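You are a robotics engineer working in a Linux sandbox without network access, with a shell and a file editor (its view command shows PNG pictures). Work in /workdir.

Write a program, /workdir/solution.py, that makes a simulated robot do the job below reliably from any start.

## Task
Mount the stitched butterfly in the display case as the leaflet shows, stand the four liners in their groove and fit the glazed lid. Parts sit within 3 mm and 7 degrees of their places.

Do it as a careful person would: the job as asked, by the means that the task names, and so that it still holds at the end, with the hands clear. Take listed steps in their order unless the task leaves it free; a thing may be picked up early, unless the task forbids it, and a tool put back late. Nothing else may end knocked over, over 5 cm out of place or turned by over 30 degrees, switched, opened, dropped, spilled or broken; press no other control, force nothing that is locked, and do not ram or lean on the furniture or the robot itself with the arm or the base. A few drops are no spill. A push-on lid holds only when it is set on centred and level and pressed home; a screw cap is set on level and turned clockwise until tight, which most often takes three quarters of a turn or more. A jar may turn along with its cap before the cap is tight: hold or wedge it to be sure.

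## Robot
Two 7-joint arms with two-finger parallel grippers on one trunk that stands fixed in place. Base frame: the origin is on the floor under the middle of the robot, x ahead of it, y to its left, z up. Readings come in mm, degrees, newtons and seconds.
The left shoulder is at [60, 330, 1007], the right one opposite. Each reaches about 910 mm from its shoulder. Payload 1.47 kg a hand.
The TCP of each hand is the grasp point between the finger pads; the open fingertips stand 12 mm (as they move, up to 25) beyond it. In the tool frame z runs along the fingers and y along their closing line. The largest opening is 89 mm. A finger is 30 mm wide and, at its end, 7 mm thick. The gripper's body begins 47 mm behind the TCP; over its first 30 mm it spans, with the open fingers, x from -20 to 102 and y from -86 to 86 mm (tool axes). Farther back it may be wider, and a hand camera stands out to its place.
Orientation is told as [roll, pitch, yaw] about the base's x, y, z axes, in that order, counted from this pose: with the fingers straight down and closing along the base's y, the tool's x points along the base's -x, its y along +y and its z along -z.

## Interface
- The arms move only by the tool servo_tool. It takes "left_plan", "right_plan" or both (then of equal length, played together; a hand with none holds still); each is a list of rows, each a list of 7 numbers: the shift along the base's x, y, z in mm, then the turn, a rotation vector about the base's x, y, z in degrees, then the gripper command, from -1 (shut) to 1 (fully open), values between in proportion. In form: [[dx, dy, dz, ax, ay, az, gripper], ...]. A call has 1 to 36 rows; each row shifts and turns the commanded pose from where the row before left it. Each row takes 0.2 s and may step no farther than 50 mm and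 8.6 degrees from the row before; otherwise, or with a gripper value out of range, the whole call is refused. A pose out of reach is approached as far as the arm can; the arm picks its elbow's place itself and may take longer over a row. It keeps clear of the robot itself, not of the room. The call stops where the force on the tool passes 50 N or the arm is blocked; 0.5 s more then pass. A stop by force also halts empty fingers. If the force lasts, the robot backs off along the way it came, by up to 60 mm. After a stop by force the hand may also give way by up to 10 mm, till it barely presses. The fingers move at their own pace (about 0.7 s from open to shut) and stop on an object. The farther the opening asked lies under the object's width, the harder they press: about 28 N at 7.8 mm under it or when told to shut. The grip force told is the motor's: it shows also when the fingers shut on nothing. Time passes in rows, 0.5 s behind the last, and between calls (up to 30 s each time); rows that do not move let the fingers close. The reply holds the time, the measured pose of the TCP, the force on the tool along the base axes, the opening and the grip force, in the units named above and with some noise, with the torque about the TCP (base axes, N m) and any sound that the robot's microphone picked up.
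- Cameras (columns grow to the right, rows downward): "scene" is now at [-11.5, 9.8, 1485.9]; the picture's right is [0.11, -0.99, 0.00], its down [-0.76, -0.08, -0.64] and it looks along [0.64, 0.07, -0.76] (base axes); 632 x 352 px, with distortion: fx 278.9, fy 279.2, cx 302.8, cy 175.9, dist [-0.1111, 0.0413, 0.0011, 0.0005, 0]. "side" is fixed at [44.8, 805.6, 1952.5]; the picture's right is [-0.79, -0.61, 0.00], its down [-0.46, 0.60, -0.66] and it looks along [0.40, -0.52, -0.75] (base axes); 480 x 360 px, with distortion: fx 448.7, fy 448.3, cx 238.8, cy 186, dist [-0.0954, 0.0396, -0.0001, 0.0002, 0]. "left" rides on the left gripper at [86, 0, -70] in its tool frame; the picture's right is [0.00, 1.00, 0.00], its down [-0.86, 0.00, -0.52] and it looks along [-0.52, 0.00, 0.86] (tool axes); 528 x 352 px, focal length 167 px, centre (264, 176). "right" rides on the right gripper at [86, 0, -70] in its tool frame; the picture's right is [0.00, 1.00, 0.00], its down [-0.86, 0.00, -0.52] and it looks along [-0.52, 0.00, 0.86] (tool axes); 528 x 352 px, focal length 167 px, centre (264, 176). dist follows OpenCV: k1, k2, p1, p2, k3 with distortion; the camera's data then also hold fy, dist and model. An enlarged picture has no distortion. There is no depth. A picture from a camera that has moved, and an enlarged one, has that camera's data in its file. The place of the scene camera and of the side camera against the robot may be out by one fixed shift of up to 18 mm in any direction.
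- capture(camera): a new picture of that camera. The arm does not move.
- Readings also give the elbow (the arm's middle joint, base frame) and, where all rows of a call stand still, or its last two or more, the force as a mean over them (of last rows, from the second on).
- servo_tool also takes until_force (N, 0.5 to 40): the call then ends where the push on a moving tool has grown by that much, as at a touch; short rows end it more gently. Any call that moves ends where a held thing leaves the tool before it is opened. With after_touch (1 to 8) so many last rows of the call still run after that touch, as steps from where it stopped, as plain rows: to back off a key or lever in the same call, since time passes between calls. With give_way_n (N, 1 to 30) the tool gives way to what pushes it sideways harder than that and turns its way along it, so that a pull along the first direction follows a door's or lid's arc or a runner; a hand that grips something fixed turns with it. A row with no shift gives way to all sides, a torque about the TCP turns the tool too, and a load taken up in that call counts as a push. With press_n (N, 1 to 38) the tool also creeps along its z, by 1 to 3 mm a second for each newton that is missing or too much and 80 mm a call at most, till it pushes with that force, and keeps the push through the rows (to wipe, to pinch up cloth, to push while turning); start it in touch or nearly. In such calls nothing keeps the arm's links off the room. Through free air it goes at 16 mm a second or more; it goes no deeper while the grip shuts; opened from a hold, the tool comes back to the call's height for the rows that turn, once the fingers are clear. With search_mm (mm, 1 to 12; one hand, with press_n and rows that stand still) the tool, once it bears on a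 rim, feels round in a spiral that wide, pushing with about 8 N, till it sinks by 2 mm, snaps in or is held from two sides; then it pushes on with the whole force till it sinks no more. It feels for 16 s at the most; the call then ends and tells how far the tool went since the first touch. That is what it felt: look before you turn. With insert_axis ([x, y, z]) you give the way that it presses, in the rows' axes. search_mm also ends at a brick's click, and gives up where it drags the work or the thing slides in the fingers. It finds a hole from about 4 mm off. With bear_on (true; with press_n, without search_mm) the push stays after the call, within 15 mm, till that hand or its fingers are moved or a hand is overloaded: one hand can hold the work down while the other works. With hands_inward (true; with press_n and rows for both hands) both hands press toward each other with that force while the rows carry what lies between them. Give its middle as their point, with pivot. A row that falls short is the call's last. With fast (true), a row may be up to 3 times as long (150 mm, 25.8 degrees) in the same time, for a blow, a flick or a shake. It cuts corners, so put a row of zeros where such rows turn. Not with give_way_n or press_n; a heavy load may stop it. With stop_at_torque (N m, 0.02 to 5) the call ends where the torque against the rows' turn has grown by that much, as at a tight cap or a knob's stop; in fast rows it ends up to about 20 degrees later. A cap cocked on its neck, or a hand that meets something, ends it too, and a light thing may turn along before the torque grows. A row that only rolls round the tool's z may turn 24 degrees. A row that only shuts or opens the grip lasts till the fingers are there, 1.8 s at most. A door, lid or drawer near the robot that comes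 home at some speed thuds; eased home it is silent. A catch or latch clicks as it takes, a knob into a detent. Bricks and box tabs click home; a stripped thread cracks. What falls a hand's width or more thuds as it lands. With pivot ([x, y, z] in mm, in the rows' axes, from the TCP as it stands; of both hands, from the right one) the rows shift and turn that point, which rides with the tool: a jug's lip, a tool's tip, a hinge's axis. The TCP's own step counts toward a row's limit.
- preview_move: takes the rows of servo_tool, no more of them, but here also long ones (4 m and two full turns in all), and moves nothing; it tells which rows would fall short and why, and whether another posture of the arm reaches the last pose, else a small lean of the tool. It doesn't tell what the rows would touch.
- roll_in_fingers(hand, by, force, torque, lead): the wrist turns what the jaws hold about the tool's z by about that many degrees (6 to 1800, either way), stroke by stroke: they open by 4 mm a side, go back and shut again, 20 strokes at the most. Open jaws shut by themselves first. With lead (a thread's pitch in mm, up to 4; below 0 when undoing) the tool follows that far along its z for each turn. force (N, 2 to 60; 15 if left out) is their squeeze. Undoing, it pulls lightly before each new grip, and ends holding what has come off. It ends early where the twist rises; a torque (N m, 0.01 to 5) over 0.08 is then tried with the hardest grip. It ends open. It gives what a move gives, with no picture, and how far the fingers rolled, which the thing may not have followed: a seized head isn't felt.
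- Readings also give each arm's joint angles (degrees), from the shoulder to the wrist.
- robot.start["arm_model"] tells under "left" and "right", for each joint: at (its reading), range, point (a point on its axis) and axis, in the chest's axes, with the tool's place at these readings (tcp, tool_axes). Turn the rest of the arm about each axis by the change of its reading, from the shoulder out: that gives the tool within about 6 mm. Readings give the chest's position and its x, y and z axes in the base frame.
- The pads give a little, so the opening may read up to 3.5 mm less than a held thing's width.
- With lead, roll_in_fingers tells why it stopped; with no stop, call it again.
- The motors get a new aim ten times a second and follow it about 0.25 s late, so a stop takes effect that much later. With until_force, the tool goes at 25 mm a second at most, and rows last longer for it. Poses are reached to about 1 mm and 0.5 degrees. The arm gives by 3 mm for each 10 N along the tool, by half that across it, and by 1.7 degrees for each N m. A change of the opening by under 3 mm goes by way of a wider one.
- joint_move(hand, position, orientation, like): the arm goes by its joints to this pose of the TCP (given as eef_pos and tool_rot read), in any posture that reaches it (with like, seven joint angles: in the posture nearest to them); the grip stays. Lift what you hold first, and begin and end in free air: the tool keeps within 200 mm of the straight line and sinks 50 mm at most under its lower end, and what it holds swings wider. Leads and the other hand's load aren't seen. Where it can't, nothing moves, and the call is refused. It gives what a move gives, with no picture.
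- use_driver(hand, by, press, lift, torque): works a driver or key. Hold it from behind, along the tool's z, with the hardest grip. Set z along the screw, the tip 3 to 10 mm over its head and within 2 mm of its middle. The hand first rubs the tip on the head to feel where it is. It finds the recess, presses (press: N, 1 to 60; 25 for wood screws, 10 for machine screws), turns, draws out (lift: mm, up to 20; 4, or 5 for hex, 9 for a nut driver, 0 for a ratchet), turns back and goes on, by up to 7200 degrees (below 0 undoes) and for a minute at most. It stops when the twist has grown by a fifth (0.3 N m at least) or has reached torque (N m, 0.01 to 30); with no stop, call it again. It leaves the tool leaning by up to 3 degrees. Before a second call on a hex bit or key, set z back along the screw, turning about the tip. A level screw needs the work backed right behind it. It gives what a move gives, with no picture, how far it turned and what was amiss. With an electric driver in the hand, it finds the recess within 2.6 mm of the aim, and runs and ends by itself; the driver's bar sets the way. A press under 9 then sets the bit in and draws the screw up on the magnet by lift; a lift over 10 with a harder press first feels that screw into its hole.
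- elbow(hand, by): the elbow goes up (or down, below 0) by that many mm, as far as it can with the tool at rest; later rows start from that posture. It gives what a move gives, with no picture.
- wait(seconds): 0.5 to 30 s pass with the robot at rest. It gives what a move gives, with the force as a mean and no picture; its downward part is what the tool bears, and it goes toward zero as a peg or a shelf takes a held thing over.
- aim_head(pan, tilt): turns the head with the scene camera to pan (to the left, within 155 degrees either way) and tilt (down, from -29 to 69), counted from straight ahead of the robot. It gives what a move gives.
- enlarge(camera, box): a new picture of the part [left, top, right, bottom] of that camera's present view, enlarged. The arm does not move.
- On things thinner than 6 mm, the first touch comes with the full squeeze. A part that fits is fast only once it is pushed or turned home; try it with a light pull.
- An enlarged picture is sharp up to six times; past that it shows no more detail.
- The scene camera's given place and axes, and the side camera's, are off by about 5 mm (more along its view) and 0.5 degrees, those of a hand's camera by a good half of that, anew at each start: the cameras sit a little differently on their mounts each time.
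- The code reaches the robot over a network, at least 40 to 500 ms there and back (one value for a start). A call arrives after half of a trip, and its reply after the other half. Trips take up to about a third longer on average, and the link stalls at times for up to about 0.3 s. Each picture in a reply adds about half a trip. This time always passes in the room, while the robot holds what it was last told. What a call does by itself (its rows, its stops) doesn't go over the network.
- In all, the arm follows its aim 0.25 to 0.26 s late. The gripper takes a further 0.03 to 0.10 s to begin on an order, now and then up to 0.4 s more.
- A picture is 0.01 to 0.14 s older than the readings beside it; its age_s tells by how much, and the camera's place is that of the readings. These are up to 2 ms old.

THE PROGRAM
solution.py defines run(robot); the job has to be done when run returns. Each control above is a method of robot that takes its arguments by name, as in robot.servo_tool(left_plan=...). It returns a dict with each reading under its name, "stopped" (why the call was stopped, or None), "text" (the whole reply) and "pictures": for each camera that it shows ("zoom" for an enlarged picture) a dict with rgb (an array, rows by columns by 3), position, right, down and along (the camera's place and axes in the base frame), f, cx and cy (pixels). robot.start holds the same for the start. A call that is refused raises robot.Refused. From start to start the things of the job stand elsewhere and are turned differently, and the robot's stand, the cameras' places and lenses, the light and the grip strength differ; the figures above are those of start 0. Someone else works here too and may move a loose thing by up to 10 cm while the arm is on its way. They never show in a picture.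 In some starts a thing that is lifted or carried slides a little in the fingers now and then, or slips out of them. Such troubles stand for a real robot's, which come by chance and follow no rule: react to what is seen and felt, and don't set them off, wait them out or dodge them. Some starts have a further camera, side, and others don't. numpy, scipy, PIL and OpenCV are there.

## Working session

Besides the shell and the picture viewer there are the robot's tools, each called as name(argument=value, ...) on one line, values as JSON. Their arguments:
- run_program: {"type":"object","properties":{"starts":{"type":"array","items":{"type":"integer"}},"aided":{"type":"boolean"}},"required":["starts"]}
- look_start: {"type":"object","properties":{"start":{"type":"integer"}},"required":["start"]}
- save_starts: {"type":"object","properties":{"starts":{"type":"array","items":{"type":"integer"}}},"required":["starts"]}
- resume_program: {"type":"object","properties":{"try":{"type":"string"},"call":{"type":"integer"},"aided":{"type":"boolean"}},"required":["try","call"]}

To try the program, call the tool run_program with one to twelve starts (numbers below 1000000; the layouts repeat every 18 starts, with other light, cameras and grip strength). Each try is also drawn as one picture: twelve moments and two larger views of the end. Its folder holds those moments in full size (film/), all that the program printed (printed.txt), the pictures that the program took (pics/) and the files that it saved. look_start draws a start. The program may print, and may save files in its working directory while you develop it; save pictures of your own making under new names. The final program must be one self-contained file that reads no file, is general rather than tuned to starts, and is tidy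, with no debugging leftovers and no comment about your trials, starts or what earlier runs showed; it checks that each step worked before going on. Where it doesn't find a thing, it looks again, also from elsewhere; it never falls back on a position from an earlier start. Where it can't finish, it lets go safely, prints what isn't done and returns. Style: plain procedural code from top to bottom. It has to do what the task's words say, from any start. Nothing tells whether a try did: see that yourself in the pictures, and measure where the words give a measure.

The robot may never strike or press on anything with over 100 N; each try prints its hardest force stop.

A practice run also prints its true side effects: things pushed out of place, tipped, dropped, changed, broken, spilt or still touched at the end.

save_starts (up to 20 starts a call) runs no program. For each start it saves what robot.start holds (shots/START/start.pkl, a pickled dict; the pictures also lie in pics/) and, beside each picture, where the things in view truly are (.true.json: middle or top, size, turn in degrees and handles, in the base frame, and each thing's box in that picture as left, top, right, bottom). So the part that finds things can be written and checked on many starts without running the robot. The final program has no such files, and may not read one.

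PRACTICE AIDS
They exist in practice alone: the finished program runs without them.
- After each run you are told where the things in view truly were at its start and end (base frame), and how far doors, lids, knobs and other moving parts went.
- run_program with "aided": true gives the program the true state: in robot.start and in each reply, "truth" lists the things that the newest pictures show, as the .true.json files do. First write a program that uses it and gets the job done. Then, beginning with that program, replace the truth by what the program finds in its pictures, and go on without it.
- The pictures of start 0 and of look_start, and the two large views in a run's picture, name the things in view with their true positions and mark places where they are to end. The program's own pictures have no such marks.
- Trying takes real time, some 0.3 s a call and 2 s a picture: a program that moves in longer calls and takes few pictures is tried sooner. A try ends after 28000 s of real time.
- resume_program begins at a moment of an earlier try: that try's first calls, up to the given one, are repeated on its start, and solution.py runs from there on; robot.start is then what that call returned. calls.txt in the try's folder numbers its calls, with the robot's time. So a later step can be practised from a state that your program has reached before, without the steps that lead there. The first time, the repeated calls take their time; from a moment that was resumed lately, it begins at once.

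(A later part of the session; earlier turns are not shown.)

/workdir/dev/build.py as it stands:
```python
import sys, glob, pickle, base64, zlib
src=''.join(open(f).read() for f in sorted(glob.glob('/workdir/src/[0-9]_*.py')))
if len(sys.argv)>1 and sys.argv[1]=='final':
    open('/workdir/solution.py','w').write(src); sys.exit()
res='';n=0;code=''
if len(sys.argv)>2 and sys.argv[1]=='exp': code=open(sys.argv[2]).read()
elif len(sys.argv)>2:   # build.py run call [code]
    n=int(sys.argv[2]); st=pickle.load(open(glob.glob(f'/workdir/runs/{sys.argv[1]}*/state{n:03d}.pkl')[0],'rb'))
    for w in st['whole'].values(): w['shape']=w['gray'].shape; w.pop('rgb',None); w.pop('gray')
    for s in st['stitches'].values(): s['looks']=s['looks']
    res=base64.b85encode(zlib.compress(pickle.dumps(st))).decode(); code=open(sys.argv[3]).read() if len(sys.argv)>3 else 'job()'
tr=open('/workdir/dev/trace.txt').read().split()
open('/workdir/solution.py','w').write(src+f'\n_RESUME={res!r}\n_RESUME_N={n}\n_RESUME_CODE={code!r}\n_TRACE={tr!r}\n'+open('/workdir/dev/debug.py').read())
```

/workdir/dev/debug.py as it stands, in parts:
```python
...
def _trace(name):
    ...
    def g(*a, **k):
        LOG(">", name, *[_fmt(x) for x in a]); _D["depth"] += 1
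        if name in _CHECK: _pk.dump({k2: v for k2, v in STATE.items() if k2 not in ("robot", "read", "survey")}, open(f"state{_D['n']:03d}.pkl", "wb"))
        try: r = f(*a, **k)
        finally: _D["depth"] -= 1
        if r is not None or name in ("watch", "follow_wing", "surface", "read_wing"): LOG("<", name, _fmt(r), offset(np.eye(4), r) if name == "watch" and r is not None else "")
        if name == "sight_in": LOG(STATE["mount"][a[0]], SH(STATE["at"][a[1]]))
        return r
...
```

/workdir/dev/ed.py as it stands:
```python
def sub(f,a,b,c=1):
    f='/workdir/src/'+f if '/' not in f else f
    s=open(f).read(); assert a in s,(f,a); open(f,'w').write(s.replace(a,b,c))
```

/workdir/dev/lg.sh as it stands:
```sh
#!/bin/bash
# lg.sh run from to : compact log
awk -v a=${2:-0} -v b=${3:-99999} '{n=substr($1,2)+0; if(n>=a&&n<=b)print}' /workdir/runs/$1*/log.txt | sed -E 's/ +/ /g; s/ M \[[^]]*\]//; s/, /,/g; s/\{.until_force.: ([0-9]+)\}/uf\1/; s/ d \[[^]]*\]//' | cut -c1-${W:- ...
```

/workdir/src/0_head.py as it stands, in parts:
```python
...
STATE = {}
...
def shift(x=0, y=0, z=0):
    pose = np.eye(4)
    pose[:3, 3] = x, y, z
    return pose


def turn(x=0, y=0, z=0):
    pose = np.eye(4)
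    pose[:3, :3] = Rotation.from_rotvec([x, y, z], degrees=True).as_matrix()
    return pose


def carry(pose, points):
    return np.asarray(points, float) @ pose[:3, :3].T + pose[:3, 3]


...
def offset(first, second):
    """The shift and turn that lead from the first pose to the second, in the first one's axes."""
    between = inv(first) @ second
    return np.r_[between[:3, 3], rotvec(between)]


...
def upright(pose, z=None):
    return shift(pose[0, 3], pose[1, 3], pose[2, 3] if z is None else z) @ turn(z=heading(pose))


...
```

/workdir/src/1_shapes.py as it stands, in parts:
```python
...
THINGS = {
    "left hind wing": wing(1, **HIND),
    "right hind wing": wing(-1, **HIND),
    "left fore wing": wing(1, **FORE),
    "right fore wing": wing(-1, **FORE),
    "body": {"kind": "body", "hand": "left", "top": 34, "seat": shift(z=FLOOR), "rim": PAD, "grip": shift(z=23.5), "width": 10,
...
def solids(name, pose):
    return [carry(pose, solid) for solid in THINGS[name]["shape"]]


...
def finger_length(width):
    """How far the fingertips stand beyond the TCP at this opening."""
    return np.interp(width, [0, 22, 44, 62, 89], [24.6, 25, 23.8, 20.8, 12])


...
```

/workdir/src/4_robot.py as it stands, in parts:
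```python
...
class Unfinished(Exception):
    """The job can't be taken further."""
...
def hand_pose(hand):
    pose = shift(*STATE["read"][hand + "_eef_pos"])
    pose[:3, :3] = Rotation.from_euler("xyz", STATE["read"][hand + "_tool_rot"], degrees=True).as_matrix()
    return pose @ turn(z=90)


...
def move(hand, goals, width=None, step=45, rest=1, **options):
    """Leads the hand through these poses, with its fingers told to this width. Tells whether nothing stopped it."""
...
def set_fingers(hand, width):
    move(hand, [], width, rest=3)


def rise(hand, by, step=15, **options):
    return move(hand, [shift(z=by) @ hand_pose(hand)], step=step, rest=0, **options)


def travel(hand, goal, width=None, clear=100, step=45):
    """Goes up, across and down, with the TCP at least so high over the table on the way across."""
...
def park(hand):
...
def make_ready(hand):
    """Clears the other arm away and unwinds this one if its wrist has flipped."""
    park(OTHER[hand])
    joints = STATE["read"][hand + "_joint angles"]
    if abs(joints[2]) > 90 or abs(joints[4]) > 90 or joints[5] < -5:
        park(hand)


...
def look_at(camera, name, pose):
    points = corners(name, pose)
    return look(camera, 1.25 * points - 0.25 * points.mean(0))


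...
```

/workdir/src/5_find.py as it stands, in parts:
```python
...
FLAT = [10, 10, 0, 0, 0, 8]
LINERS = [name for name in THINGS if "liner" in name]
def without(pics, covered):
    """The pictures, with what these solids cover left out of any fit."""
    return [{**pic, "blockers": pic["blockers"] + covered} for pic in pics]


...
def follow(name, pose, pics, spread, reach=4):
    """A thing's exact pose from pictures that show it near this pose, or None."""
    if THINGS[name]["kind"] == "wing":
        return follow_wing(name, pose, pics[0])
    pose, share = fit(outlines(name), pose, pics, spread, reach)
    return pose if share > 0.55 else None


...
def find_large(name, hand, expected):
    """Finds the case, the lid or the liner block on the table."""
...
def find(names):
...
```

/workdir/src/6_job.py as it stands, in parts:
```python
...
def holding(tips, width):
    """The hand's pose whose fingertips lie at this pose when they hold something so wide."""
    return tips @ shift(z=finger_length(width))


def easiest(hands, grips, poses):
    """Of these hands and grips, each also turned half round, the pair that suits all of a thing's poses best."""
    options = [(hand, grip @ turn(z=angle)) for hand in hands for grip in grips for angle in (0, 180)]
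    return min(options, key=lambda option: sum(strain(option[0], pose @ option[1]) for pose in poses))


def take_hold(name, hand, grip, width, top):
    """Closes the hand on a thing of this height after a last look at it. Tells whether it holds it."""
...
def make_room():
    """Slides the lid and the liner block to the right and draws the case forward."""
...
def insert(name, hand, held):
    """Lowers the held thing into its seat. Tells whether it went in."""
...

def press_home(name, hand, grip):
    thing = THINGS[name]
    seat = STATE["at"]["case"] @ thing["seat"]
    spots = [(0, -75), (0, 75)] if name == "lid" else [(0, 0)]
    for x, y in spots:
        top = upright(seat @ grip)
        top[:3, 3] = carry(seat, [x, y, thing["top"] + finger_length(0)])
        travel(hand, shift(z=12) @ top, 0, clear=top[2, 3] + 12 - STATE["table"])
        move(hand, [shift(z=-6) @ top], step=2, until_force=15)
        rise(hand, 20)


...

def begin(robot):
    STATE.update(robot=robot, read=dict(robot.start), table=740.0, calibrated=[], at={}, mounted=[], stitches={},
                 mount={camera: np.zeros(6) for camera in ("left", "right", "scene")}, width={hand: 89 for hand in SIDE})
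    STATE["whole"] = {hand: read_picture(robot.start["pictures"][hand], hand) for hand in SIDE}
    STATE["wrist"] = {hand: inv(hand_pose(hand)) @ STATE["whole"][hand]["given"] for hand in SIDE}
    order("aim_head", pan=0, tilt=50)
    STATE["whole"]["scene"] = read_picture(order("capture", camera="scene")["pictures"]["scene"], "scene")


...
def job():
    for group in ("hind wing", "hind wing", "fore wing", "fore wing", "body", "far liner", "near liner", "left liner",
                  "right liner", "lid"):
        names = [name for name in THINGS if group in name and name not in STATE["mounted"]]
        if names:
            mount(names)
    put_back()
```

View /workdir/pics/m.png

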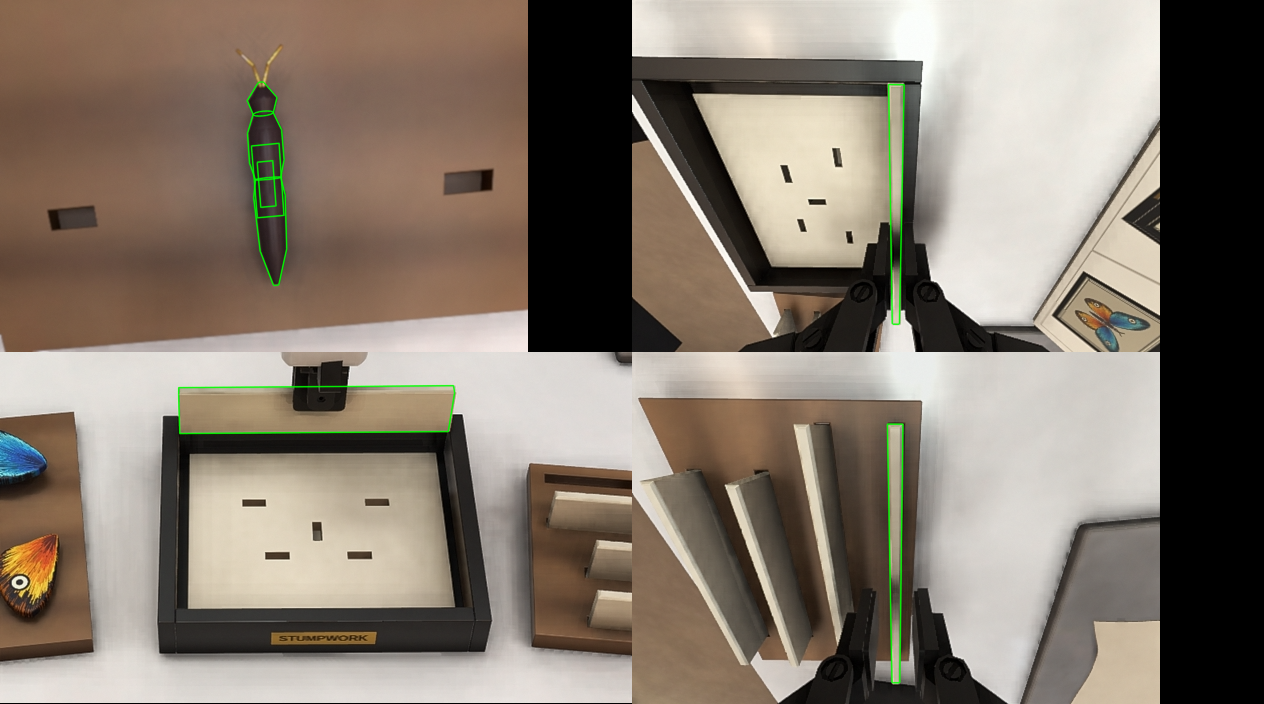

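```bash
cd /workdir/dev; python3 - <<'E'
from ed import sub
s=open('/workdir/src/6_job.py').read()
a=s.index('def press_home('); b=s.index('def begin(')
s=s[:a]+'''def press_home(name, hand):
    thing = THINGS[name]
    seat = STATE["at"]["case"] @ thing["seat"]
    for y in (-75.5, 75.5) if name == "lid" else (0,):
        top = upright(hand_pose(hand))
        top[:3, 3] = carry(seat, [0, y * (y < 0), thing["top"] + finger_length(0)])
        travel(hand, shift(z=12) @ top, 0, clear=top[2, 3] + 12 - STATE["table"])
        move(hand, [shift(z=-6) @ top], step=2, until_force=15)
        rise(hand, 35)


def seat_error(name, hand):
    """How far a thing that was let go is from its seat, or None if it isn't near it."""
    thing, case = THINGS[name], STATE["at"]["case"]
    pics = [look_at(hand, name, case @ thing["seat"]), look_at(hand, "case", case)]
    pose = follow(name, case @ thing["seat"], pics[:1], [3] * 6)
    if pose is None:
        return None
    STATE["at"][name] = pose
    case = follow("case", case, without(pics[1:], solids(name, pose)), FLAT)
    if case is not None:
        STATE["at"]["case"] = case
    return offset(STATE["at"]["case"] @ thing["seat"], pose)


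def mount(names):
    """Puts one of these things into its place in the case."""
    for _ in range(5):
        name = find(names)
        thing = THINGS[name]
        hand, grip = easiest([thing["hand"]], [holding(thing["grip"], thing["width"])],
                             [STATE["at"][name], STATE["at"]["case"] @ thing["seat"]])
        if not take_hold(name, hand, grip, thing["width"], thing["top"]):
            continue
        held = inv(hand_pose(hand)) @ STATE["at"][name]
        rise(hand, 14, 3)
        went = insert(name, hand, held)
        set_fingers(hand, thing["width"] + 5)
        rise(hand, 35, 7)
        if went:
            seat_error(name, hand)
            press_home(name, hand)
            seat_error(name, hand)
            STATE["mounted"].append(name)
            return name
        raise Unfinished("the " + name + " doesn't go in")
    raise Unfinished("the " + names[0] + " doesn't go in")


def push(name, hand, tips, goal):
    """Pushes a thing along the table with two spread fingers, whose tips touch it at this pose in its frame."""
    pose, grip = STATE["at"][name], holding(tips, 70)
    make_ready(hand)
    travel(hand, pose @ grip @ shift(0, -8, 65), 70)
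    if move(hand, [pose @ grip @ shift(0, -8, 0)], step=5, until_force=8):
        move(hand, [pose @ grip, upright(goal, pose[2, 3]) @ grip], step=5, until_force=20)
        STATE["at"][name] = upright(hand_pose(hand) @ inv(grip), pose[2, 3])
    move(hand, [hand_pose(hand) @ shift(0, -8, 0), hand_pose(hand) @ shift(0, -8, 65)], step=15)


def put_back():
    home = STATE["home"]
    push("case", "right", shift(0, -80 - 16, 6), home["case"])
    find_large("block", "right", STATE["at"]["block"][:3, 3])
    push("block", "right", shift(95 + 16, 0, 4) @ turn(z=90), home["block"])
    find_large("block", "right", STATE["at"]["block"][:3, 3])
    park("right")


'''+s[b:]
open('/workdir/src/6_job.py','w').write(s)
sub('/workdir/dev/debug.py','if name == "watch" and r is not None else ""','if name == "watch" and r is not None else ""')
E
cat > e1.py <<'E'
make_room()
x = STATE["home"]["case"][0, 3]
if abs(x - 731) < 3 or abs(x - 623) < 3:
    for n in LINERS + ["lid"]: mount([n])
    put_back()
elif abs(x - 680) < 3:
    for n in ["body"] + LINERS + ["lid"]: mount([n])
    put_back()
else:
    job()
E
echo "make_room find_large slide take_hold calibrate sight_in calibrate_head mount find_part identify_body watch insert press_home seat_error put_back push" > trace.txt
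python3 build.py exp e1.py
```

```text
(no output)
```

run_program(starts=[1,8,3,5], aided=true)

```text
start 1: the program ran to its end; ended at 328 s after 196 calls; force stops 0; side effects: none; picture: runs/013_start1/film.png
truly, at the start (base frame, mm): display case middle [737.0, -51.0, 756.0], turned -89.0 degrees; hind wing middle [540.0, 151.0, 755.0], turned -94.0 degrees; fore wing middle [633.0, 160.0, 759.0], turned -94.0 degrees; hind wing middle [548.0, 283.0, 755.0], turned -94.0 degrees; fore wing middle [639.0, 262.0, 759.0], turned -94.0 degrees; butterfly body middle [547.0, 217.0, 763.0], turned -94.0 degrees; long liner middle [613.0, -69.0, 763.0], turned -90.0 degrees; long liner middle [577.0, -69.0, 763.0], turned -90.0 degrees; short liner middle [541.0, -69.0, 763.0], turned -90.0 degrees; short liner middle [505.0, -69.0, 763.0], turned -90.0 degrees; glazed lid middle [617.0, -308.0, 754.0], turned 100.0 degrees; wing board middle [590.0, 214.0, 747.0], turned -94.0 degrees; liner block middle [559.0, -69.0, 747.0], turned -90.0 degrees
truly, at the end (base frame, mm): display case middle [555.0, -73.0, 756.0], turned -89.0 degrees; hind wing middle [534.0, -49.0, 755.0], turned -89.0 degrees; fore wing middle [577.0, -36.0, 759.0], turned -90.0 degrees; hind wing middle [535.0, -98.0, 755.0], turned -89.0 degrees; fore wing middle [579.0, -109.0, 759.0], turned -88.0 degrees; butterfly body middle [551.0, -74.0, 763.0], turned -89.0 degrees; long liner middle [614.0, -291.0, 763.0], turned -89.0 degrees; long liner middle [578.0, -292.0, 763.0], turned -89.0 degrees; short liner middle [542.0, -294.0, 763.0], turned -90.0 degrees; short liner middle [506.0, -293.0, 763.0], turned -90.0 degrees; glazed lid middle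 [576.0, -527.0, 754.0], turned 99.0 degrees; liner block middle [560.0, -293.0, 747.0], turned -89.0 degrees; wing board middle [590.0, 214.0, 747.0], turned -94.0 degrees; butterfly leaflet middle [930.0, -35.0, 873.0], turned -90.0 degrees; embroidery hoop middle [804.0, 238.0, 744.0], turned -20.0 degrees
Traceback (most recent call last):
  File "solution.py", line 1077, in run
    elif _RESUME_CODE: begin(robot); exec(_RESUME_CODE, globals())
                                     ~~~~^^^^^^^^^^^^^^^^^^^^^^^^^
  File "<string>", line 10, in <module>
  File "solution.py", line 991, in job
    mount(names)
    ~~~~~^^^^^^^
  File "solution.py", line 1057, in g
    try: r = f(*a, **k)
             ~^^^^^^^^^
  File "solution.py", line 944, in mount
    raise Unfinished("the " + name + " doesn't go in")
<run_path>.Unfinished: the body doesn't go in

calls 196 real 652 sim 327.6 mounted 4

start 8: the program ran to its end; ended at 479 s after 295 calls; force stops 0; side effects: none; picture: runs/013_start8/film.png
truly, at the start (base frame, mm): display case middle [680.0, -1.0, 756.0], turned -87.0 degrees; hind wing middle [512.0, 220.0, 755.0], turned -90.0 degrees; fore wing middle [605.0, 235.0, 759.0], turned -90.0 degrees; hind wing middle [513.0, 352.0, 755.0], turned -90.0 degrees; fore wing middle [605.0, 337.0, 759.0], turned -90.0 degrees; butterfly body middle [516.0, 286.0, 763.0], turned -90.0 degrees; long liner middle [558.0, 4.0, 763.0], turned -90.0 degrees; long liner middle [522.0, 4.0, 763.0], turned -90.0 degrees; short liner middle [486.0, 4.0, 763.0], turned -90.0 degrees; short liner middle [450.0, 4.0, 763.0], turned -90.0 degrees; glazed lid middle [539.0, -251.0, 754.0], turned -111.0 degrees; liner block middle [504.0, 4.0, 747.0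], turned -90.0 degrees; wing board middle [559.0, 286.0, 747.0], turned -90.0 degrees
truly, at the end (base frame, mm): display case middle [680.0, 0.0, 756.0], turned -87.0 degrees; hind wing middle [512.0, 220.0, 755.0], turned -90.0 degrees; fore wing middle [605.0, 235.0, 759.0], turned -90.0 degrees; hind wing middle [513.0, 352.0, 755.0], turned -90.0 degrees; fore wing middle [605.0, 337.0, 759.0], turned -90.0 degrees; butterfly body middle [676.0, 0.0, 763.0], turned -87.0 degrees; long liner middle [746.0, 4.0, 763.0], turned -87.0 degrees; long liner middle [613.0, -4.0, 763.0], turned -87.0 degrees; short liner middle [675.0, 81.0, 763.0], turned 4.0 degrees; short liner middle [684.0, -82.0, 763.0], turned 4.0 degrees; glazed lid middle [680.0, 1.0, 786.0], turned -86.0 degrees; wing board middle [559.0, 286.0, 747.0], turned -90.0 degrees; lint roller middle [710.0, 510.0, 766.0], turned -85.0 degrees
calls 295 real 1086 sim 478.9 mounted 6

start 3: the program ran to its end; ended at 358 s after 213 calls; force stops 0; side effects: none; picture: runs/013_start3/film.png
truly, at the start (base frame, mm): display case middle [731.0, -27.0, 756.0], turned -90.0 degrees; hind wing middle [538.0, 122.0, 755.0], turned -83.0 degrees; fore wing middle [628.0, 148.0, 759.0], turned -83.0 degrees; hind wing middle [523.0, 254.0, 755.0], turned -83.0 degrees; fore wing middle [616.0, 249.0, 759.0], turned -83.0 degrees; butterfly body middle [534.0, 188.0, 763.0], turned -83.0 degrees; long liner middle [608.0, -50.0, 763.0], turned -97.0 degrees; long liner middle [572.0, -46.0, 763.0], turned -97.0 degrees; short liner middle [536.0, -41.0, 763.0], turned -97.0 degrees; short liner middle [501.0, -36.0, 763.0], turned -97.0 degrees; glazed lid middle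 [599.0, -339.0, 754.0], turned -109.0 degrees; wing board middle [576.0, 193.0, 747.0], turned -83.0 degrees; liner block middle [554.0, -43.0, 747.0], turned -97.0 degrees
truly, at the end (base frame, mm): display case middle [730.0, -33.0, 756.0], turned -90.0 degrees; hind wing middle [538.0, 122.0, 755.0], turned -83.0 degrees; fore wing middle [628.0, 148.0, 759.0], turned -83.0 degrees; hind wing middle [523.0, 254.0, 755.0], turned -83.0 degrees; fore wing middle [616.0, 249.0, 759.0], turned -83.0 degrees; butterfly body middle [534.0, 188.0, 763.0], turned -83.0 degrees; long liner middle [797.0, -34.0, 763.0], turned -90.0 degrees; long liner middle [663.0, -34.0, 763.0], turned -90.0 degrees; short liner middle [730.0, 48.0, 763.0], turned 0.0 degrees; short liner middle [730.0, -115.0, 763.0], turned 0.0 degrees; glazed lid middle [731.0, -34.0, 786.0], turned -90.0 degrees; wing board middle [576.0, 193.0, 747.0], turned -83.0 degrees
calls 213 real 746 sim 357.5 mounted 5

start 5: the program ran to its end; ended at 172 s after 107 calls; force stops 0; side effects: none; picture: runs/013_start5/film.png
truly, at the start (base frame, mm): display case middle [623.0, -95.0, 756.0], turned -90.0 degrees; hind wing middle [416.0, 78.0, 755.0], turned -88.0 degrees; fore wing middle [507.0, 96.0, 759.0], turned -88.0 degrees; hind wing middle [412.0, 210.0, 755.0], turned -88.0 degrees; fore wing middle [504.0, 198.0, 759.0], turned -88.0 degrees; butterfly body middle [417.0, 144.0, 763.0], turned -88.0 degrees; long liner middle [511.0, -79.0, 763.0], turned -92.0 degrees; long liner middle [475.0, -78.0, 763.0], turned -92.0 degrees; short liner middle [439.0, -77.0, 763.0], turned -92.0 degrees; short liner middle [403.0, -76.0, 763.0], turned -92.0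 degrees; glazed lid middle [476.0, -320.0, 754.0], turned -17.0 degrees; wing board middle [460.0, 145.0, 747.0], turned -88.0 degrees; liner block middle [457.0, -78.0, 747.0], turned -92.0 degrees; embroidery hoop middle [704.0, 188.0, 744.0], turned -20.0 degrees; lint roller middle [660.0, 410.0, 766.0], turned -85.0 degrees
truly, at the end (base frame, mm): display case middle [537.0, -103.0, 756.0], turned -90.0 degrees; hind wing middle [416.0, 78.0, 755.0], turned -88.0 degrees; fore wing middle [507.0, 96.0, 759.0], turned -88.0 degrees; hind wing middle [412.0, 210.0, 755.0], turned -88.0 degrees; fore wing middle [504.0, 198.0, 759.0], turned -88.0 degrees; butterfly body middle [417.0, 144.0, 763.0], turned -88.0 degrees; long liner middle [603.0, -102.0, 763.0], turned -90.0 degrees; long liner middle [470.0, -103.0, 763.0], turned -90.0 degrees; short liner middle [438.0, -321.0, 763.0], turned -92.0 degrees; short liner middle [402.0, -319.0, 763.0], turned -92.0 degrees; glazed lid middle [471.0, -549.0, 754.0], turned -17.0 degrees; liner block middle [456.0, -321.0, 747.0], turned -91.0 degrees; wing board middle [460.0, 145.0, 747.0], turned -88.0 degrees; butterfly leaflet middle [830.0, -85.0, 873.0], turned -90.0 degrees; embroidery hoop middle [704.0, 188.0, 744.0], turned -20.0 degrees; lint roller middle [660.0, 410.0, 766.0], turned -85.0 degrees
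Traceback (most recent call last):
  File "solution.py", line 1077, in run
    elif _RESUME_CODE: begin(robot); exec(_RESUME_CODE, globals())
                                     ~~~~^^^^^^^^^^^^^^^^^^^^^^^^^
  File "<string>", line 4, in <module>
  File "solution.py", line 1057, in g
    try: r = f(*a, **k)
             ~^^^^^^^^^
  File "solution.py", line 944, in mount
    raise Unfinished("the " + name + " doesn't go in")
<run_path>.Unfinished: the near liner doesn't go in

calls 107 real 380 sim 172.3 mounted 1
```

```bash
cd /workdir/runs; W=170 ../dev/lg.sh 013_start1 180 196; echo; W=170 ../dev/lg.sh 013_start5 72 107 | sed -E 's/ J \[[^]]*\]//'
```

```text
[180] > identify_body (548.7,217.5,739.5|-5.0,0.0) pic
[181] . l 6 [ -14.9 57.8 -133.6] g89 (473.0,236.2,832.3|-102.9,14.0) F [-0.2,-0.1,0.5] w 88.8 0.1 J [35,-2,-23,149,-2,18,1]
[183] . l 4 [ 69.5 -15.6 14. ] g89 (542.9,220.6,845.8|-102.8,3.7) F [0.5,-0.3,0.4] w 88.8 0.0 J [38,13,-26,124,9,40,-6]
[184] fit body [182,184] (549.1,217.3,747.5|87.2,0.0) share 0.54
[184] fit body [182,184] (548.7,193.4,754.1|82.9,56.5) share 0.27
[184] fit body [182,184] (553.2,242.7,757.4|94.1,64.6) share 0.29
[184] fit body [182,184] (547.5,198.0,751.0|85.7,42.8) share 0.36
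[184] fit body [182,184] (552.0,238.5,754.0|88.4,49.2) share 0.32
[184] fit body [182,184] (549.7,217.2,746.4|-93.6,0.0) share 0.93
[184] fit body [182,184] (550.0,230.2,748.7|-94.3,27.5) share 0.56
[184] fit body [182,184] (549.2,205.6,748.4|-93.8,24.2) share 0.63
[184] fit body [182,184] (550.4,229.2,748.7|-93.8,25.2) share 0.64
[184] fit body [182,184] (549.2,205.6,748.4|-93.8,24.2) share 0.63
[184] < identify_body [body,(549.7,217.2,746.4|-93.6,0.0)] 
[184] < find_part [body,(549.7,217.2,746.4|-93.6,0.0)] 
[184] > take_hold body left (0.0,0.0,48.3|0.0,0.0) 10 34
[185] . l 4 [ 6.8 -3.4 -31.6] g23 (549.9,218.0,815.1|-93.5,0.4) F [-0.3,-0.1,-0.1] w 22.4 0.0 J [37,20,-25,120,12,41,0]
[186] fit body [186] (549.6,217.0,746.4|-93.7,0.0) share 0.93
[187] . l 3 [-0.3 -1. -4.9] g23 (549.2,217.0,810.0|-94.0,0.2) F [0.7,-0.1,0.1] w 22.4 0.0 J [37,20,-25,120,13,41,0]
[188] . l 5 [ 0.4 -0. -15.3] g23 uf5 (550.2,216.1,794.7|-93.6,0.2) F [-0.2,0.4,0.8] w 22.4 0.0 J [36,22,-23,120,14,39,0]
[189] . l 3 [0. 0. 0.] g1 (550.2,216.2,794.7|-93.6,0.2) F [0.5,-0.3,-0.2] w 9.9 28.0 J [36,22,-24,120,14,39,-1]
[189] < take_hold True 
[190] . l 5 [ 0. 0. 14.] g1 (549.7,215.7,808.0|-93.6,0.2) F [-0.6,-0.5,-0.6] w 9.9 27.7 J [36,21,-24,120,13,40,0]
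[190] > insert body left (-0.9,-0.8,-48.3|-0.1,0.2)
[191] . l 15 [ 4.4 -288.9 -0.3] g1 (554.3,-73.2,807.9|-88.6,0.3) F [0.1,-0.6,0.8] w 9.9 27.7 J [51,43,-16,82,13,55,32]
[191] > watch body left (-0.9,-0.8,-48.3|-0.1,0.2)
[192] T butterfly body[551,-73,776]y-89t1
[193] T butterfly body[551,-73,777]y-89t1
[194] fit body [192,194] (548.2,-71.7,762.5|-88.1,10.3) share 0.47
[194] < watch None 
[194] < insert False 
[195] . l 3 [0. 0. 0.] g15 (554.3,-73.1,808.0|-88.6,0.3) F [0.5,-0.5,-0.7] w 15.1 0.1 J [51,43,-16,82,13,55,32]
[196] . l 5 [ 0. 0. 35.] g15 (553.9,-73.0,843.6|-88.7,0.3) F [0.4,0.3,0.4] w 15.1 0.1 J [51,40,-17,81,12,59,33]
[196] Traceback (most recent call last):

[72] . r 12 [ 93.2 219.9 18.5] g0 (603.3,-100.1,829.4|-0.1,0.4) F [-0.3,0.4,-0.3] w 6.1 25.0
[72] > watch far liner right (0.2,-0.2,-52.6|-89.9,0.4)
[73] T long liner[603,-102,796]y-90t1
[75] fit farliner [73,75] (603.0,-100.8,777.5|-90.1,1.2) share 0.83
[75] fit case [74,75] (535.9,-102.1,739.0|-89.9,0.0) share 0.92
[75] < watch (1.0,0.0,-51.8|-90.1,1.3) [ 0.99 0.04 -51.83 1.21 -0.85 -90.05]
[76] . r 3 [-1.9 -1.7 -5.1] g0 (601.4,-102.4,824.7|0.4,1.6) F [-0.1,-0.8,-0.2] w 6.1 25.0
[77] . r 3 [-0. 0.6 -0.4] g0 (601.3,-101.5,824.9|-0.1,1.2) F [0.5,-0.8,-0.4] w 6.1 25.5
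[78] . r 7 [ 0. 0. -13.] g0 uf12 (600.7,-101.6,811.0|-0.1,1.2) F [-0.6,-0.2,0.4] w 6.1 25.2
[79] . r 6 [ 2.9 -0.2 -3.2] g0 (604.3,-101.6,807.7|0.3,1.3) F [0.1,-0.8,-0.6] w 6.1 25.0
[80] . r 10 [ 0. 0. -14.9] g0 uf20 (603.9,-101.5,796.9|0.3,1.2) F [-3.9,-0.9,6.8] w 6.1 25.5
[80] < insert True 
[81] . r 3 [0. 0. 0.] g11 (603.9,-101.5,797.3|0.3,1.3) F [0.0,0.4,0.9] w 10.6 0.1
[82] . r 5 [ 0. 0. 35.] g11 (603.9,-100.9,827.4|0.2,1.3) F [-0.1,-0.1,0.4] w 10.6 0.0
[82] > seat_error far liner right
[83] T long liner[603,-103,763]y-90t0
[84] fit farliner [83] (601.7,-104.9,736.8|-89.8,6.4) share 0.95
[84] fit case [84] (536.1,-102.0,739.0|-89.8,0.0) share 0.89
[84] < seat_error [ 3.03 -1.13 -8.23 -0.87 -6.29 0.08] 
[84] > press_home far liner right
[85] . r 2 [-1. -1. -8.8] g0 (602.5,-102.1,819.3|0.2,0.3) F [0.1,0.6,-0.4] w 0.0 20.8
[86] . r 11 [ 0.4 0.2 -18.7] g0 uf15 (603.3,-101.7,805.9|0.2,0.4) F [-1.7,-1.5,7.9] w 0.0 19.5
[87] . r 3 [ 0. 0. 35.] g0 (602.0,-102.2,835.2|0.2,0.2) F [-0.1,0.1,-1.0] w 0.0 21.3
[87] > seat_error far liner right
[88] T long liner[603,-102,763]y-90t0
[89] fit farliner [88] (602.6,-100.9,742.7|-89.8,1.0) share 1.00
[89] fit case [89] (536.0,-102.3,739.0|-89.8,0.0) share 0.90
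[89] < seat_error [-1.15 -0.17 -2.35 0.17 1.01 -0. ] 
[89] < mount far liner 
[89] > mount [near liner]
[89] > find_large block right [ 455.18 -320.17 739. ]
[90] . r 16 [-227.9 -217.7 80.6] g89 (374.8,-321.6,914.9|-90.2,18.4) F [0.8,-0.5,0.4] w 88.7 0.0
[91] fit block [91] (455.0,-320.4,739.0|-91.5,0.0) share 0.96
[91] < find_large (455.0,-320.4,739.0|-91.5,0.0) 
[91] > take_hold near liner right (0.0,0.0,52.7|90.0,0.0) 6 37
[92] . r 16 [ 98.2 0.7 -100.2] g19 (471.9,-319.7,816.1|-1.1,0.2) F [0.5,-0.5,-0.6] w 18.5 0.0
[93] fit nearliner [93] (473.0,-320.3,744.0|-91.5,0.0) share 0.89
[94] . r 3 [ 1.1 -0.6 -5.4] g19 (472.5,-320.7,811.0|-1.7,0.2) F [0.7,0.3,-0.2] w 18.5 0.0
[95] . r 5 [ 0.5 0.4 -14.3] g19 uf5 (473.9,-319.8,796.5|-1.7,0.3) F [0.1,-0.1,0.1] w 18.5 0.0
[96] . r 3 [0. 0. 0.] g0 (473.9,-319.8,796.5|-1.7,0.3) F [0.2,0.0,0.3] w 6.1 25.4
[96] < take_hold True 
[97] . r 5 [ 0. 0. 14.] g0 (473.3,-319.6,810.0|-1.7,0.3) F [0.6,-0.3,-0.2] w 6.1 25.9
[97] > insert near liner right (-0.9,-0.8,-52.5|-89.8,0.3)
[98] . r 12 [ -3.2 217.7 19.5] g0 (470.2,-102.0,829.9|0.0,0.3) F [-0.3,0.1,-0.3] w 6.1 25.1
[98] > watch near liner right (-0.9,-0.8,-52.5|-89.8,0.3)
[99] T long liner[470,-103,797]y-90t0
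[100] T long liner[470,-104,797]y-90t0
[101] fit nearliner [99,101] (468.7,-105.0,772.7|-90.0,4.3) share 0.71
[101] fit case [100,101] (536.6,-102.2,739.0|-89.9,0.0) share 0.94
[101] < watch (-0.3,-3.0,-57.1|-89.9,4.6) [ -0.33 -3.05 -57.1 -3.92 -3.27 -89.87]
[102] . r 2 [-0.4 -1.8 4.3] g0 (470.6,-104.7,834.4|-0.0,4.4) F [0.5,-0.9,-0.3] w 6.1 25.2
[102] > watch near liner right (-0.3,-3.0,-57.1|-89.9,4.6)
[103] T long liner[471,-104,802]y-90t4
[104] T long liner[471,-104,801]y-90t4
[105] fit nearliner [103,105] (469.6,-104.9,772.1|-89.9,4.4) share 0.55
[105] < watch None 
[105] < insert False 
[106] . r 3 [0. 0. 0.] g11 (470.6,-104.7,834.3|-0.0,4.4) F [-0.6,-0.1,0.6] w 11.0 0.1
[107] . r 5 [ 0. 0. 35.] g11 (470.0,-104.0,869.5|-0.0,4.4) F [-0.1,0.5,-0.4] w 11.0 0.1
[107] Traceback (most recent call last):
```

```bash
cd /workdir/runs; grep -n "> mount\|put_back" 013_start3/log.txt 013_start8/log.txt | cut -c1-80; W=190 ../dev/lg.sh 013_start3 166 213 | sed -E 's/ J \[[^]]*\]//'; grep -i "click\|sound\|thud" 013_*/log.txt | cut -c1-50 | head
```

```text
013_start3/log.txt:99:[62] > mount [far liner]
013_start3/log.txt:146:[92] > mount [near liner]
013_start3/log.txt:189:[117] > mount [left liner]
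013_start3/log.txt:232:[144] > mount [right liner]
013_start3/log.txt:275:[171] > mount [lid]
013_start3/log.txt:320:[199] > put_back
013_start8/log.txt:102:[65] > mount [body]
013_start8/log.txt:184:[113] > mount [far liner]
013_start8/log.txt:230:[142] > mount [near liner]
013_start8/log.txt:307:[195] > mount [left liner]
013_start8/log.txt:354:[225] > mount [right liner]
013_start8/log.txt:401:[255] > mount [lid]
013_start8/log.txt:444:[281] > put_back
[166] fit rightliner [165] (574.0,-134.9,736.2|1.6,6.0) share 0.90
[166] fit case [166] (578.5,-52.9,738.5|-88.8,0.0) share 0.92
[166] < seat_error [-6.25 -0.14 -8.34 -0.5 6.01 0.36] 
[166] > press_home right liner right
[167] . r 2 [ -0.8 -0.7 -10.2] g0 (579.5,-135.0,817.7|-88.9,0.5) F [-0.4,0.2,-0.2] w 0.0 22.5
[168] . r 10 [ 0.7 0.4 -17.6] g0 uf15 (581.5,-133.1,805.9|-88.9,0.2) F [-2.7,-0.1,9.7] w 0.0 22.2
[169] . r 3 [ 0. 0. 35.] g0 (580.3,-134.4,835.1|-88.9,0.1) F [-0.5,0.5,-0.1] w 0.0 23.0
[169] > seat_error right liner right
[171] fit rightliner [170] (581.0,-134.8,741.7|1.4,1.1) share 0.72
[171] fit case [171] (578.5,-52.6,738.5|-88.8,0.0) share 0.85
[171] < seat_error [ 0.79 -0.48 -2.82 0.01 1.13 0.18] 
[171] < mount right liner 
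[171] > mount [lid]
[171] > find_large lid right [ 571.54 -522.52 738.51]
[172] . r 12 [ -88.9 -388.8 80.8] g89 (491.1,-524.0,915.9|-90.1,18.3) F [0.5,-0.6,-0.4] w 88.7 0.2
[173] fit lid [173] (571.0,-522.0,738.5|-109.3,0.0) share 0.96
[173] < find_large (571.0,-522.0,738.5|-109.3,0.0) 
[173] > take_hold lid right (0.0,-75.5,41.8|90.0,0.0) 9 28
[174] . r 14 [ 8.7 26.9 -115.6] g22 (500.3,-496.8,800.7|-19.4,0.2) F [0.3,-0.2,-0.2] w 21.5 0.0
[175] fit lid [175] (571.4,-522.4,738.5|-109.4,0.0) share 0.97
[176] . r 3 [-0.1 -0.6 -4.4] g22 (499.9,-498.2,796.3|-19.5,0.2) F [-0.1,0.0,-0.2] w 21.5 0.1
[177] . r 6 [ 0.3 0.8 -16. ] g22 uf5 (499.9,-496.7,780.6|-19.5,0.4) F [-0.4,-1.2,2.0] w 22.2 0.5
[178] . r 3 [0. 0. 0.] g0 (499.7,-496.6,780.6|-19.5,0.3) F [-0.3,0.2,2.2] w 9.1 27.8
[178] < take_hold True 
[179] . r 5 [ 0. 0. 14.] g0 (499.5,-497.1,794.0|-19.5,0.2) F [0.2,0.5,-1.5] w 9.1 28.4
[179] > insert lid right (76.0,-0.4,-42.5|-89.9,0.3)
[180] . r 19 [ 2.8 443.5 35.6] g0 (503.4,-52.7,830.3|1.3,0.4) F [0.5,0.0,-1.4] w 9.1 27.9
[181] . elbow [13.8,20.9,19.2,115.2,-9.3,44.9,-52.9] (503.4,-52.7,830.4|1.3,0.5) t 290.0
[181] > watch lid right (76.0,-0.4,-42.5|-89.9,0.3)
[182] T glazed lid[579,-51,804]y-89t0
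[184] T glazed lid[579,-51,803]y-89t0
[184] fit lid [182,184] (579.1,-51.3,788.5|-88.6,0.5) share 0.67
[184] fit case [183,184] (579.2,-53.1,738.5|-88.3,0.0) share 0.99
[184] < watch (74.5,-0.2,-42.4|-89.9,0.6) [ 74.54 -0.19 -42.41 -0.44 0.46 -89.92]
[185] . r 3 [ 0.9 -2.3 -5.7] g0 (504.0,-55.1,824.0|1.8,0.6) F [-0.6,-0.4,-0.9] w 9.1 28.1
[186] . r 3 [0.3 0.1 0.7] g0 (504.0,-55.0,825.0|1.8,0.7) F [-0.2,-0.3,-1.1] w 9.1 28.1
[187] . r 12 [ 0. 0. -17.] g0 uf20 (504.3,-54.8,812.4|1.8,0.8) F [-3.2,-2.4,7.9] w 9.1 28.5
[187] < insert True 
[188] . r 3 [0. 0. 0.] g14 (504.2,-54.8,812.6|1.8,0.7) F [-0.2,-0.1,0.4] w 13.8 0.5
[189] . r 5 [ 0. 0. 35.] g14 (504.0,-55.0,842.4|1.4,0.7) F [-0.1,-0.9,0.0] w 13.8 0.1
[189] > seat_error lid right
[190] T long liner[513,-54,763]y-89t2 short liner[578,29,763]y1t0 short liner[581,-134,763]y1t0 glazed lid[580,-52,786]y-88t0
[191] fit lid [190] (580.3,-53.2,770.4|-88.1,0.2) share 0.76
[191] fit case [191] (579.4,-53.0,738.5|-88.7,0.0) share 1.00
[191] < seat_error [ 0.27 0.9 -0.14 -0.19 -0.05 0.63] 
[191] > press_home lid right
[192] . r 2 [-0.1 0.3 -7.3] g0 (504.5,-55.0,834.7|1.4,0.1) F [-0.8,0.1,0.5] w 0.0 23.0
[193] . r 10 [ -0.6 0.3 -17.6] g0 uf15 (504.4,-54.7,824.2|1.3,0.1) F [-4.3,-4.1,13.6] w 0.0 22.2
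[194] . r 3 [ 0. 0. 35.] g0 (502.4,-54.8,852.7|1.3,0.1) F [-0.3,-0.6,0.0] w 0.0 22.7
[195] . r 3 [ 77. 1.8 -17.6] g0 (581.0,-52.6,835.5|1.5,0.4) F [-0.3,0.0,0.0] w 0.0 22.7
[196] . r 11 [ -1.6 -0.4 -18.4] g0 uf15 (578.4,-53.4,816.7|1.4,0.1) F [-0.1,0.2,0.0] w 0.0 22.7
[197] . r 3 [ 0. 0. 35.] g0 (577.8,-53.2,853.8|1.5,0.1) F [-0.2,-0.3,1.4] w 0.0 22.6
[197] > seat_error lid right
[199] fit lid [198] (580.2,-53.1,770.1|-88.1,0.1) share 0.69
[199] fit case [199] (579.2,-52.9,738.5|-88.8,0.0) share 1.00
[199] < seat_error [ 0.17 0.93 -0.36 -0.01 -0.08 0.73] 
[199] < mount lid 
[199] > put_back
[199] > push case right (0.0,-96.0,6.0|0.0,0.0) (731.5,-28.8,738.5|-90.4,0.0)
[200] . r 14 [-102.5 -1.9 -26.1] g70 (476.5,-55.1,826.1|-89.0,0.0) F [-0.4,0.8,-0.4] w 70.4 0.0
[201] . r 14 [ -1.2 0. -63.4] g70 uf8 (475.4,-55.4,762.2|-89.0,0.1) F [-0.3,0.5,-0.1] w 70.4 0.0
[202] . r 34 [160.1 27.3 0.5] g70 uf20 (634.9,-27.4,762.9|-90.1,0.0) F [-0.5,0.3,0.0] w 70.4 0.3
[203] . r 7 [-8. 0. 65.] g70 (626.8,-26.8,827.9|-90.1,0.0) F [0.3,-0.1,0.0] w 70.4 0.1
[203] > find_large block right [ 556.58 -273.54 738.51]
[204] . r 9 [-150.3 -247.4 88. ] g89 (477.0,-275.0,915.3|-90.1,17.9) F [-0.1,0.3,-0.4] w 88.8 0.0
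[205] T display case[730,-33,756]y-90t0 long liner[797,-34,763]y-90t0 long liner[663,-34,763]y-90t0 short liner[730,48,763]y0t0 short liner[730,-115,763]y0t0 glazed lid[731,-34,786]y-90t0
[205] fit block [205] (556.2,-273.6,738.5|-97.2,0.0) share 1.00
[205] < find_large (556.2,-273.6,738.5|-97.2,0.0) 
[205] > push block right (111.0,0.0,4.0|90.0,0.0) (554.7,-44.2,738.5|-97.3,0.0)
[206] . r 15 [ 64.3 -116.7 -89.6] g70 (539.9,-390.9,825.8|-7.5,0.1) F [0.3,-0.5,0.0] w 70.1 0.1
[207] . r 15 [ 1.4 -0.8 -65.1] g70 uf8 (541.2,-392.6,762.1|-7.0,0.1) F [0.2,0.5,0.1] w 70.1 0.1
[208] . r 36 [ -0.1 178.5 -1.4] g70 uf20 (542.7,-213.2,760.4|-7.3,0.2) F [-0.5,0.0,-0.6] w 70.1 0.1
[209] . r 13 [-0.4 59.9 0. ] g70 uf20 (542.7,-153.7,760.5|-7.4,0.2) F [-0.6,-1.4,-0.8] w 70.1 0.1
[210] . r 7 [-0.9 -8.2 65. ] g70 (541.9,-161.3,826.2|-7.4,0.2) F [-0.5,-0.7,0.0] w 70.1 0.0
[210] > find_large block right [556.97 -43.54 738.51]
[211] . r 15 [-65.1 117.1 89.7] g89 (476.8,-44.1,915.4|-89.9,18.1) F [0.5,0.0,0.1] w 88.9 0.1
[212] T liner block[559,-45,747]y-97t0
[212] fit block [212] (560.5,-45.5,738.5|-97.3,0.0) share 1.00
[212] < find_large (560.5,-45.5,738.5|-97.3,0.0) 
[213] . joint_move [-21.5,-31.3,1.0,137.2,0.6,74.1,-20.6] (359.3,-440.2,1018.2|-90.2,0.1) t 357.5
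```

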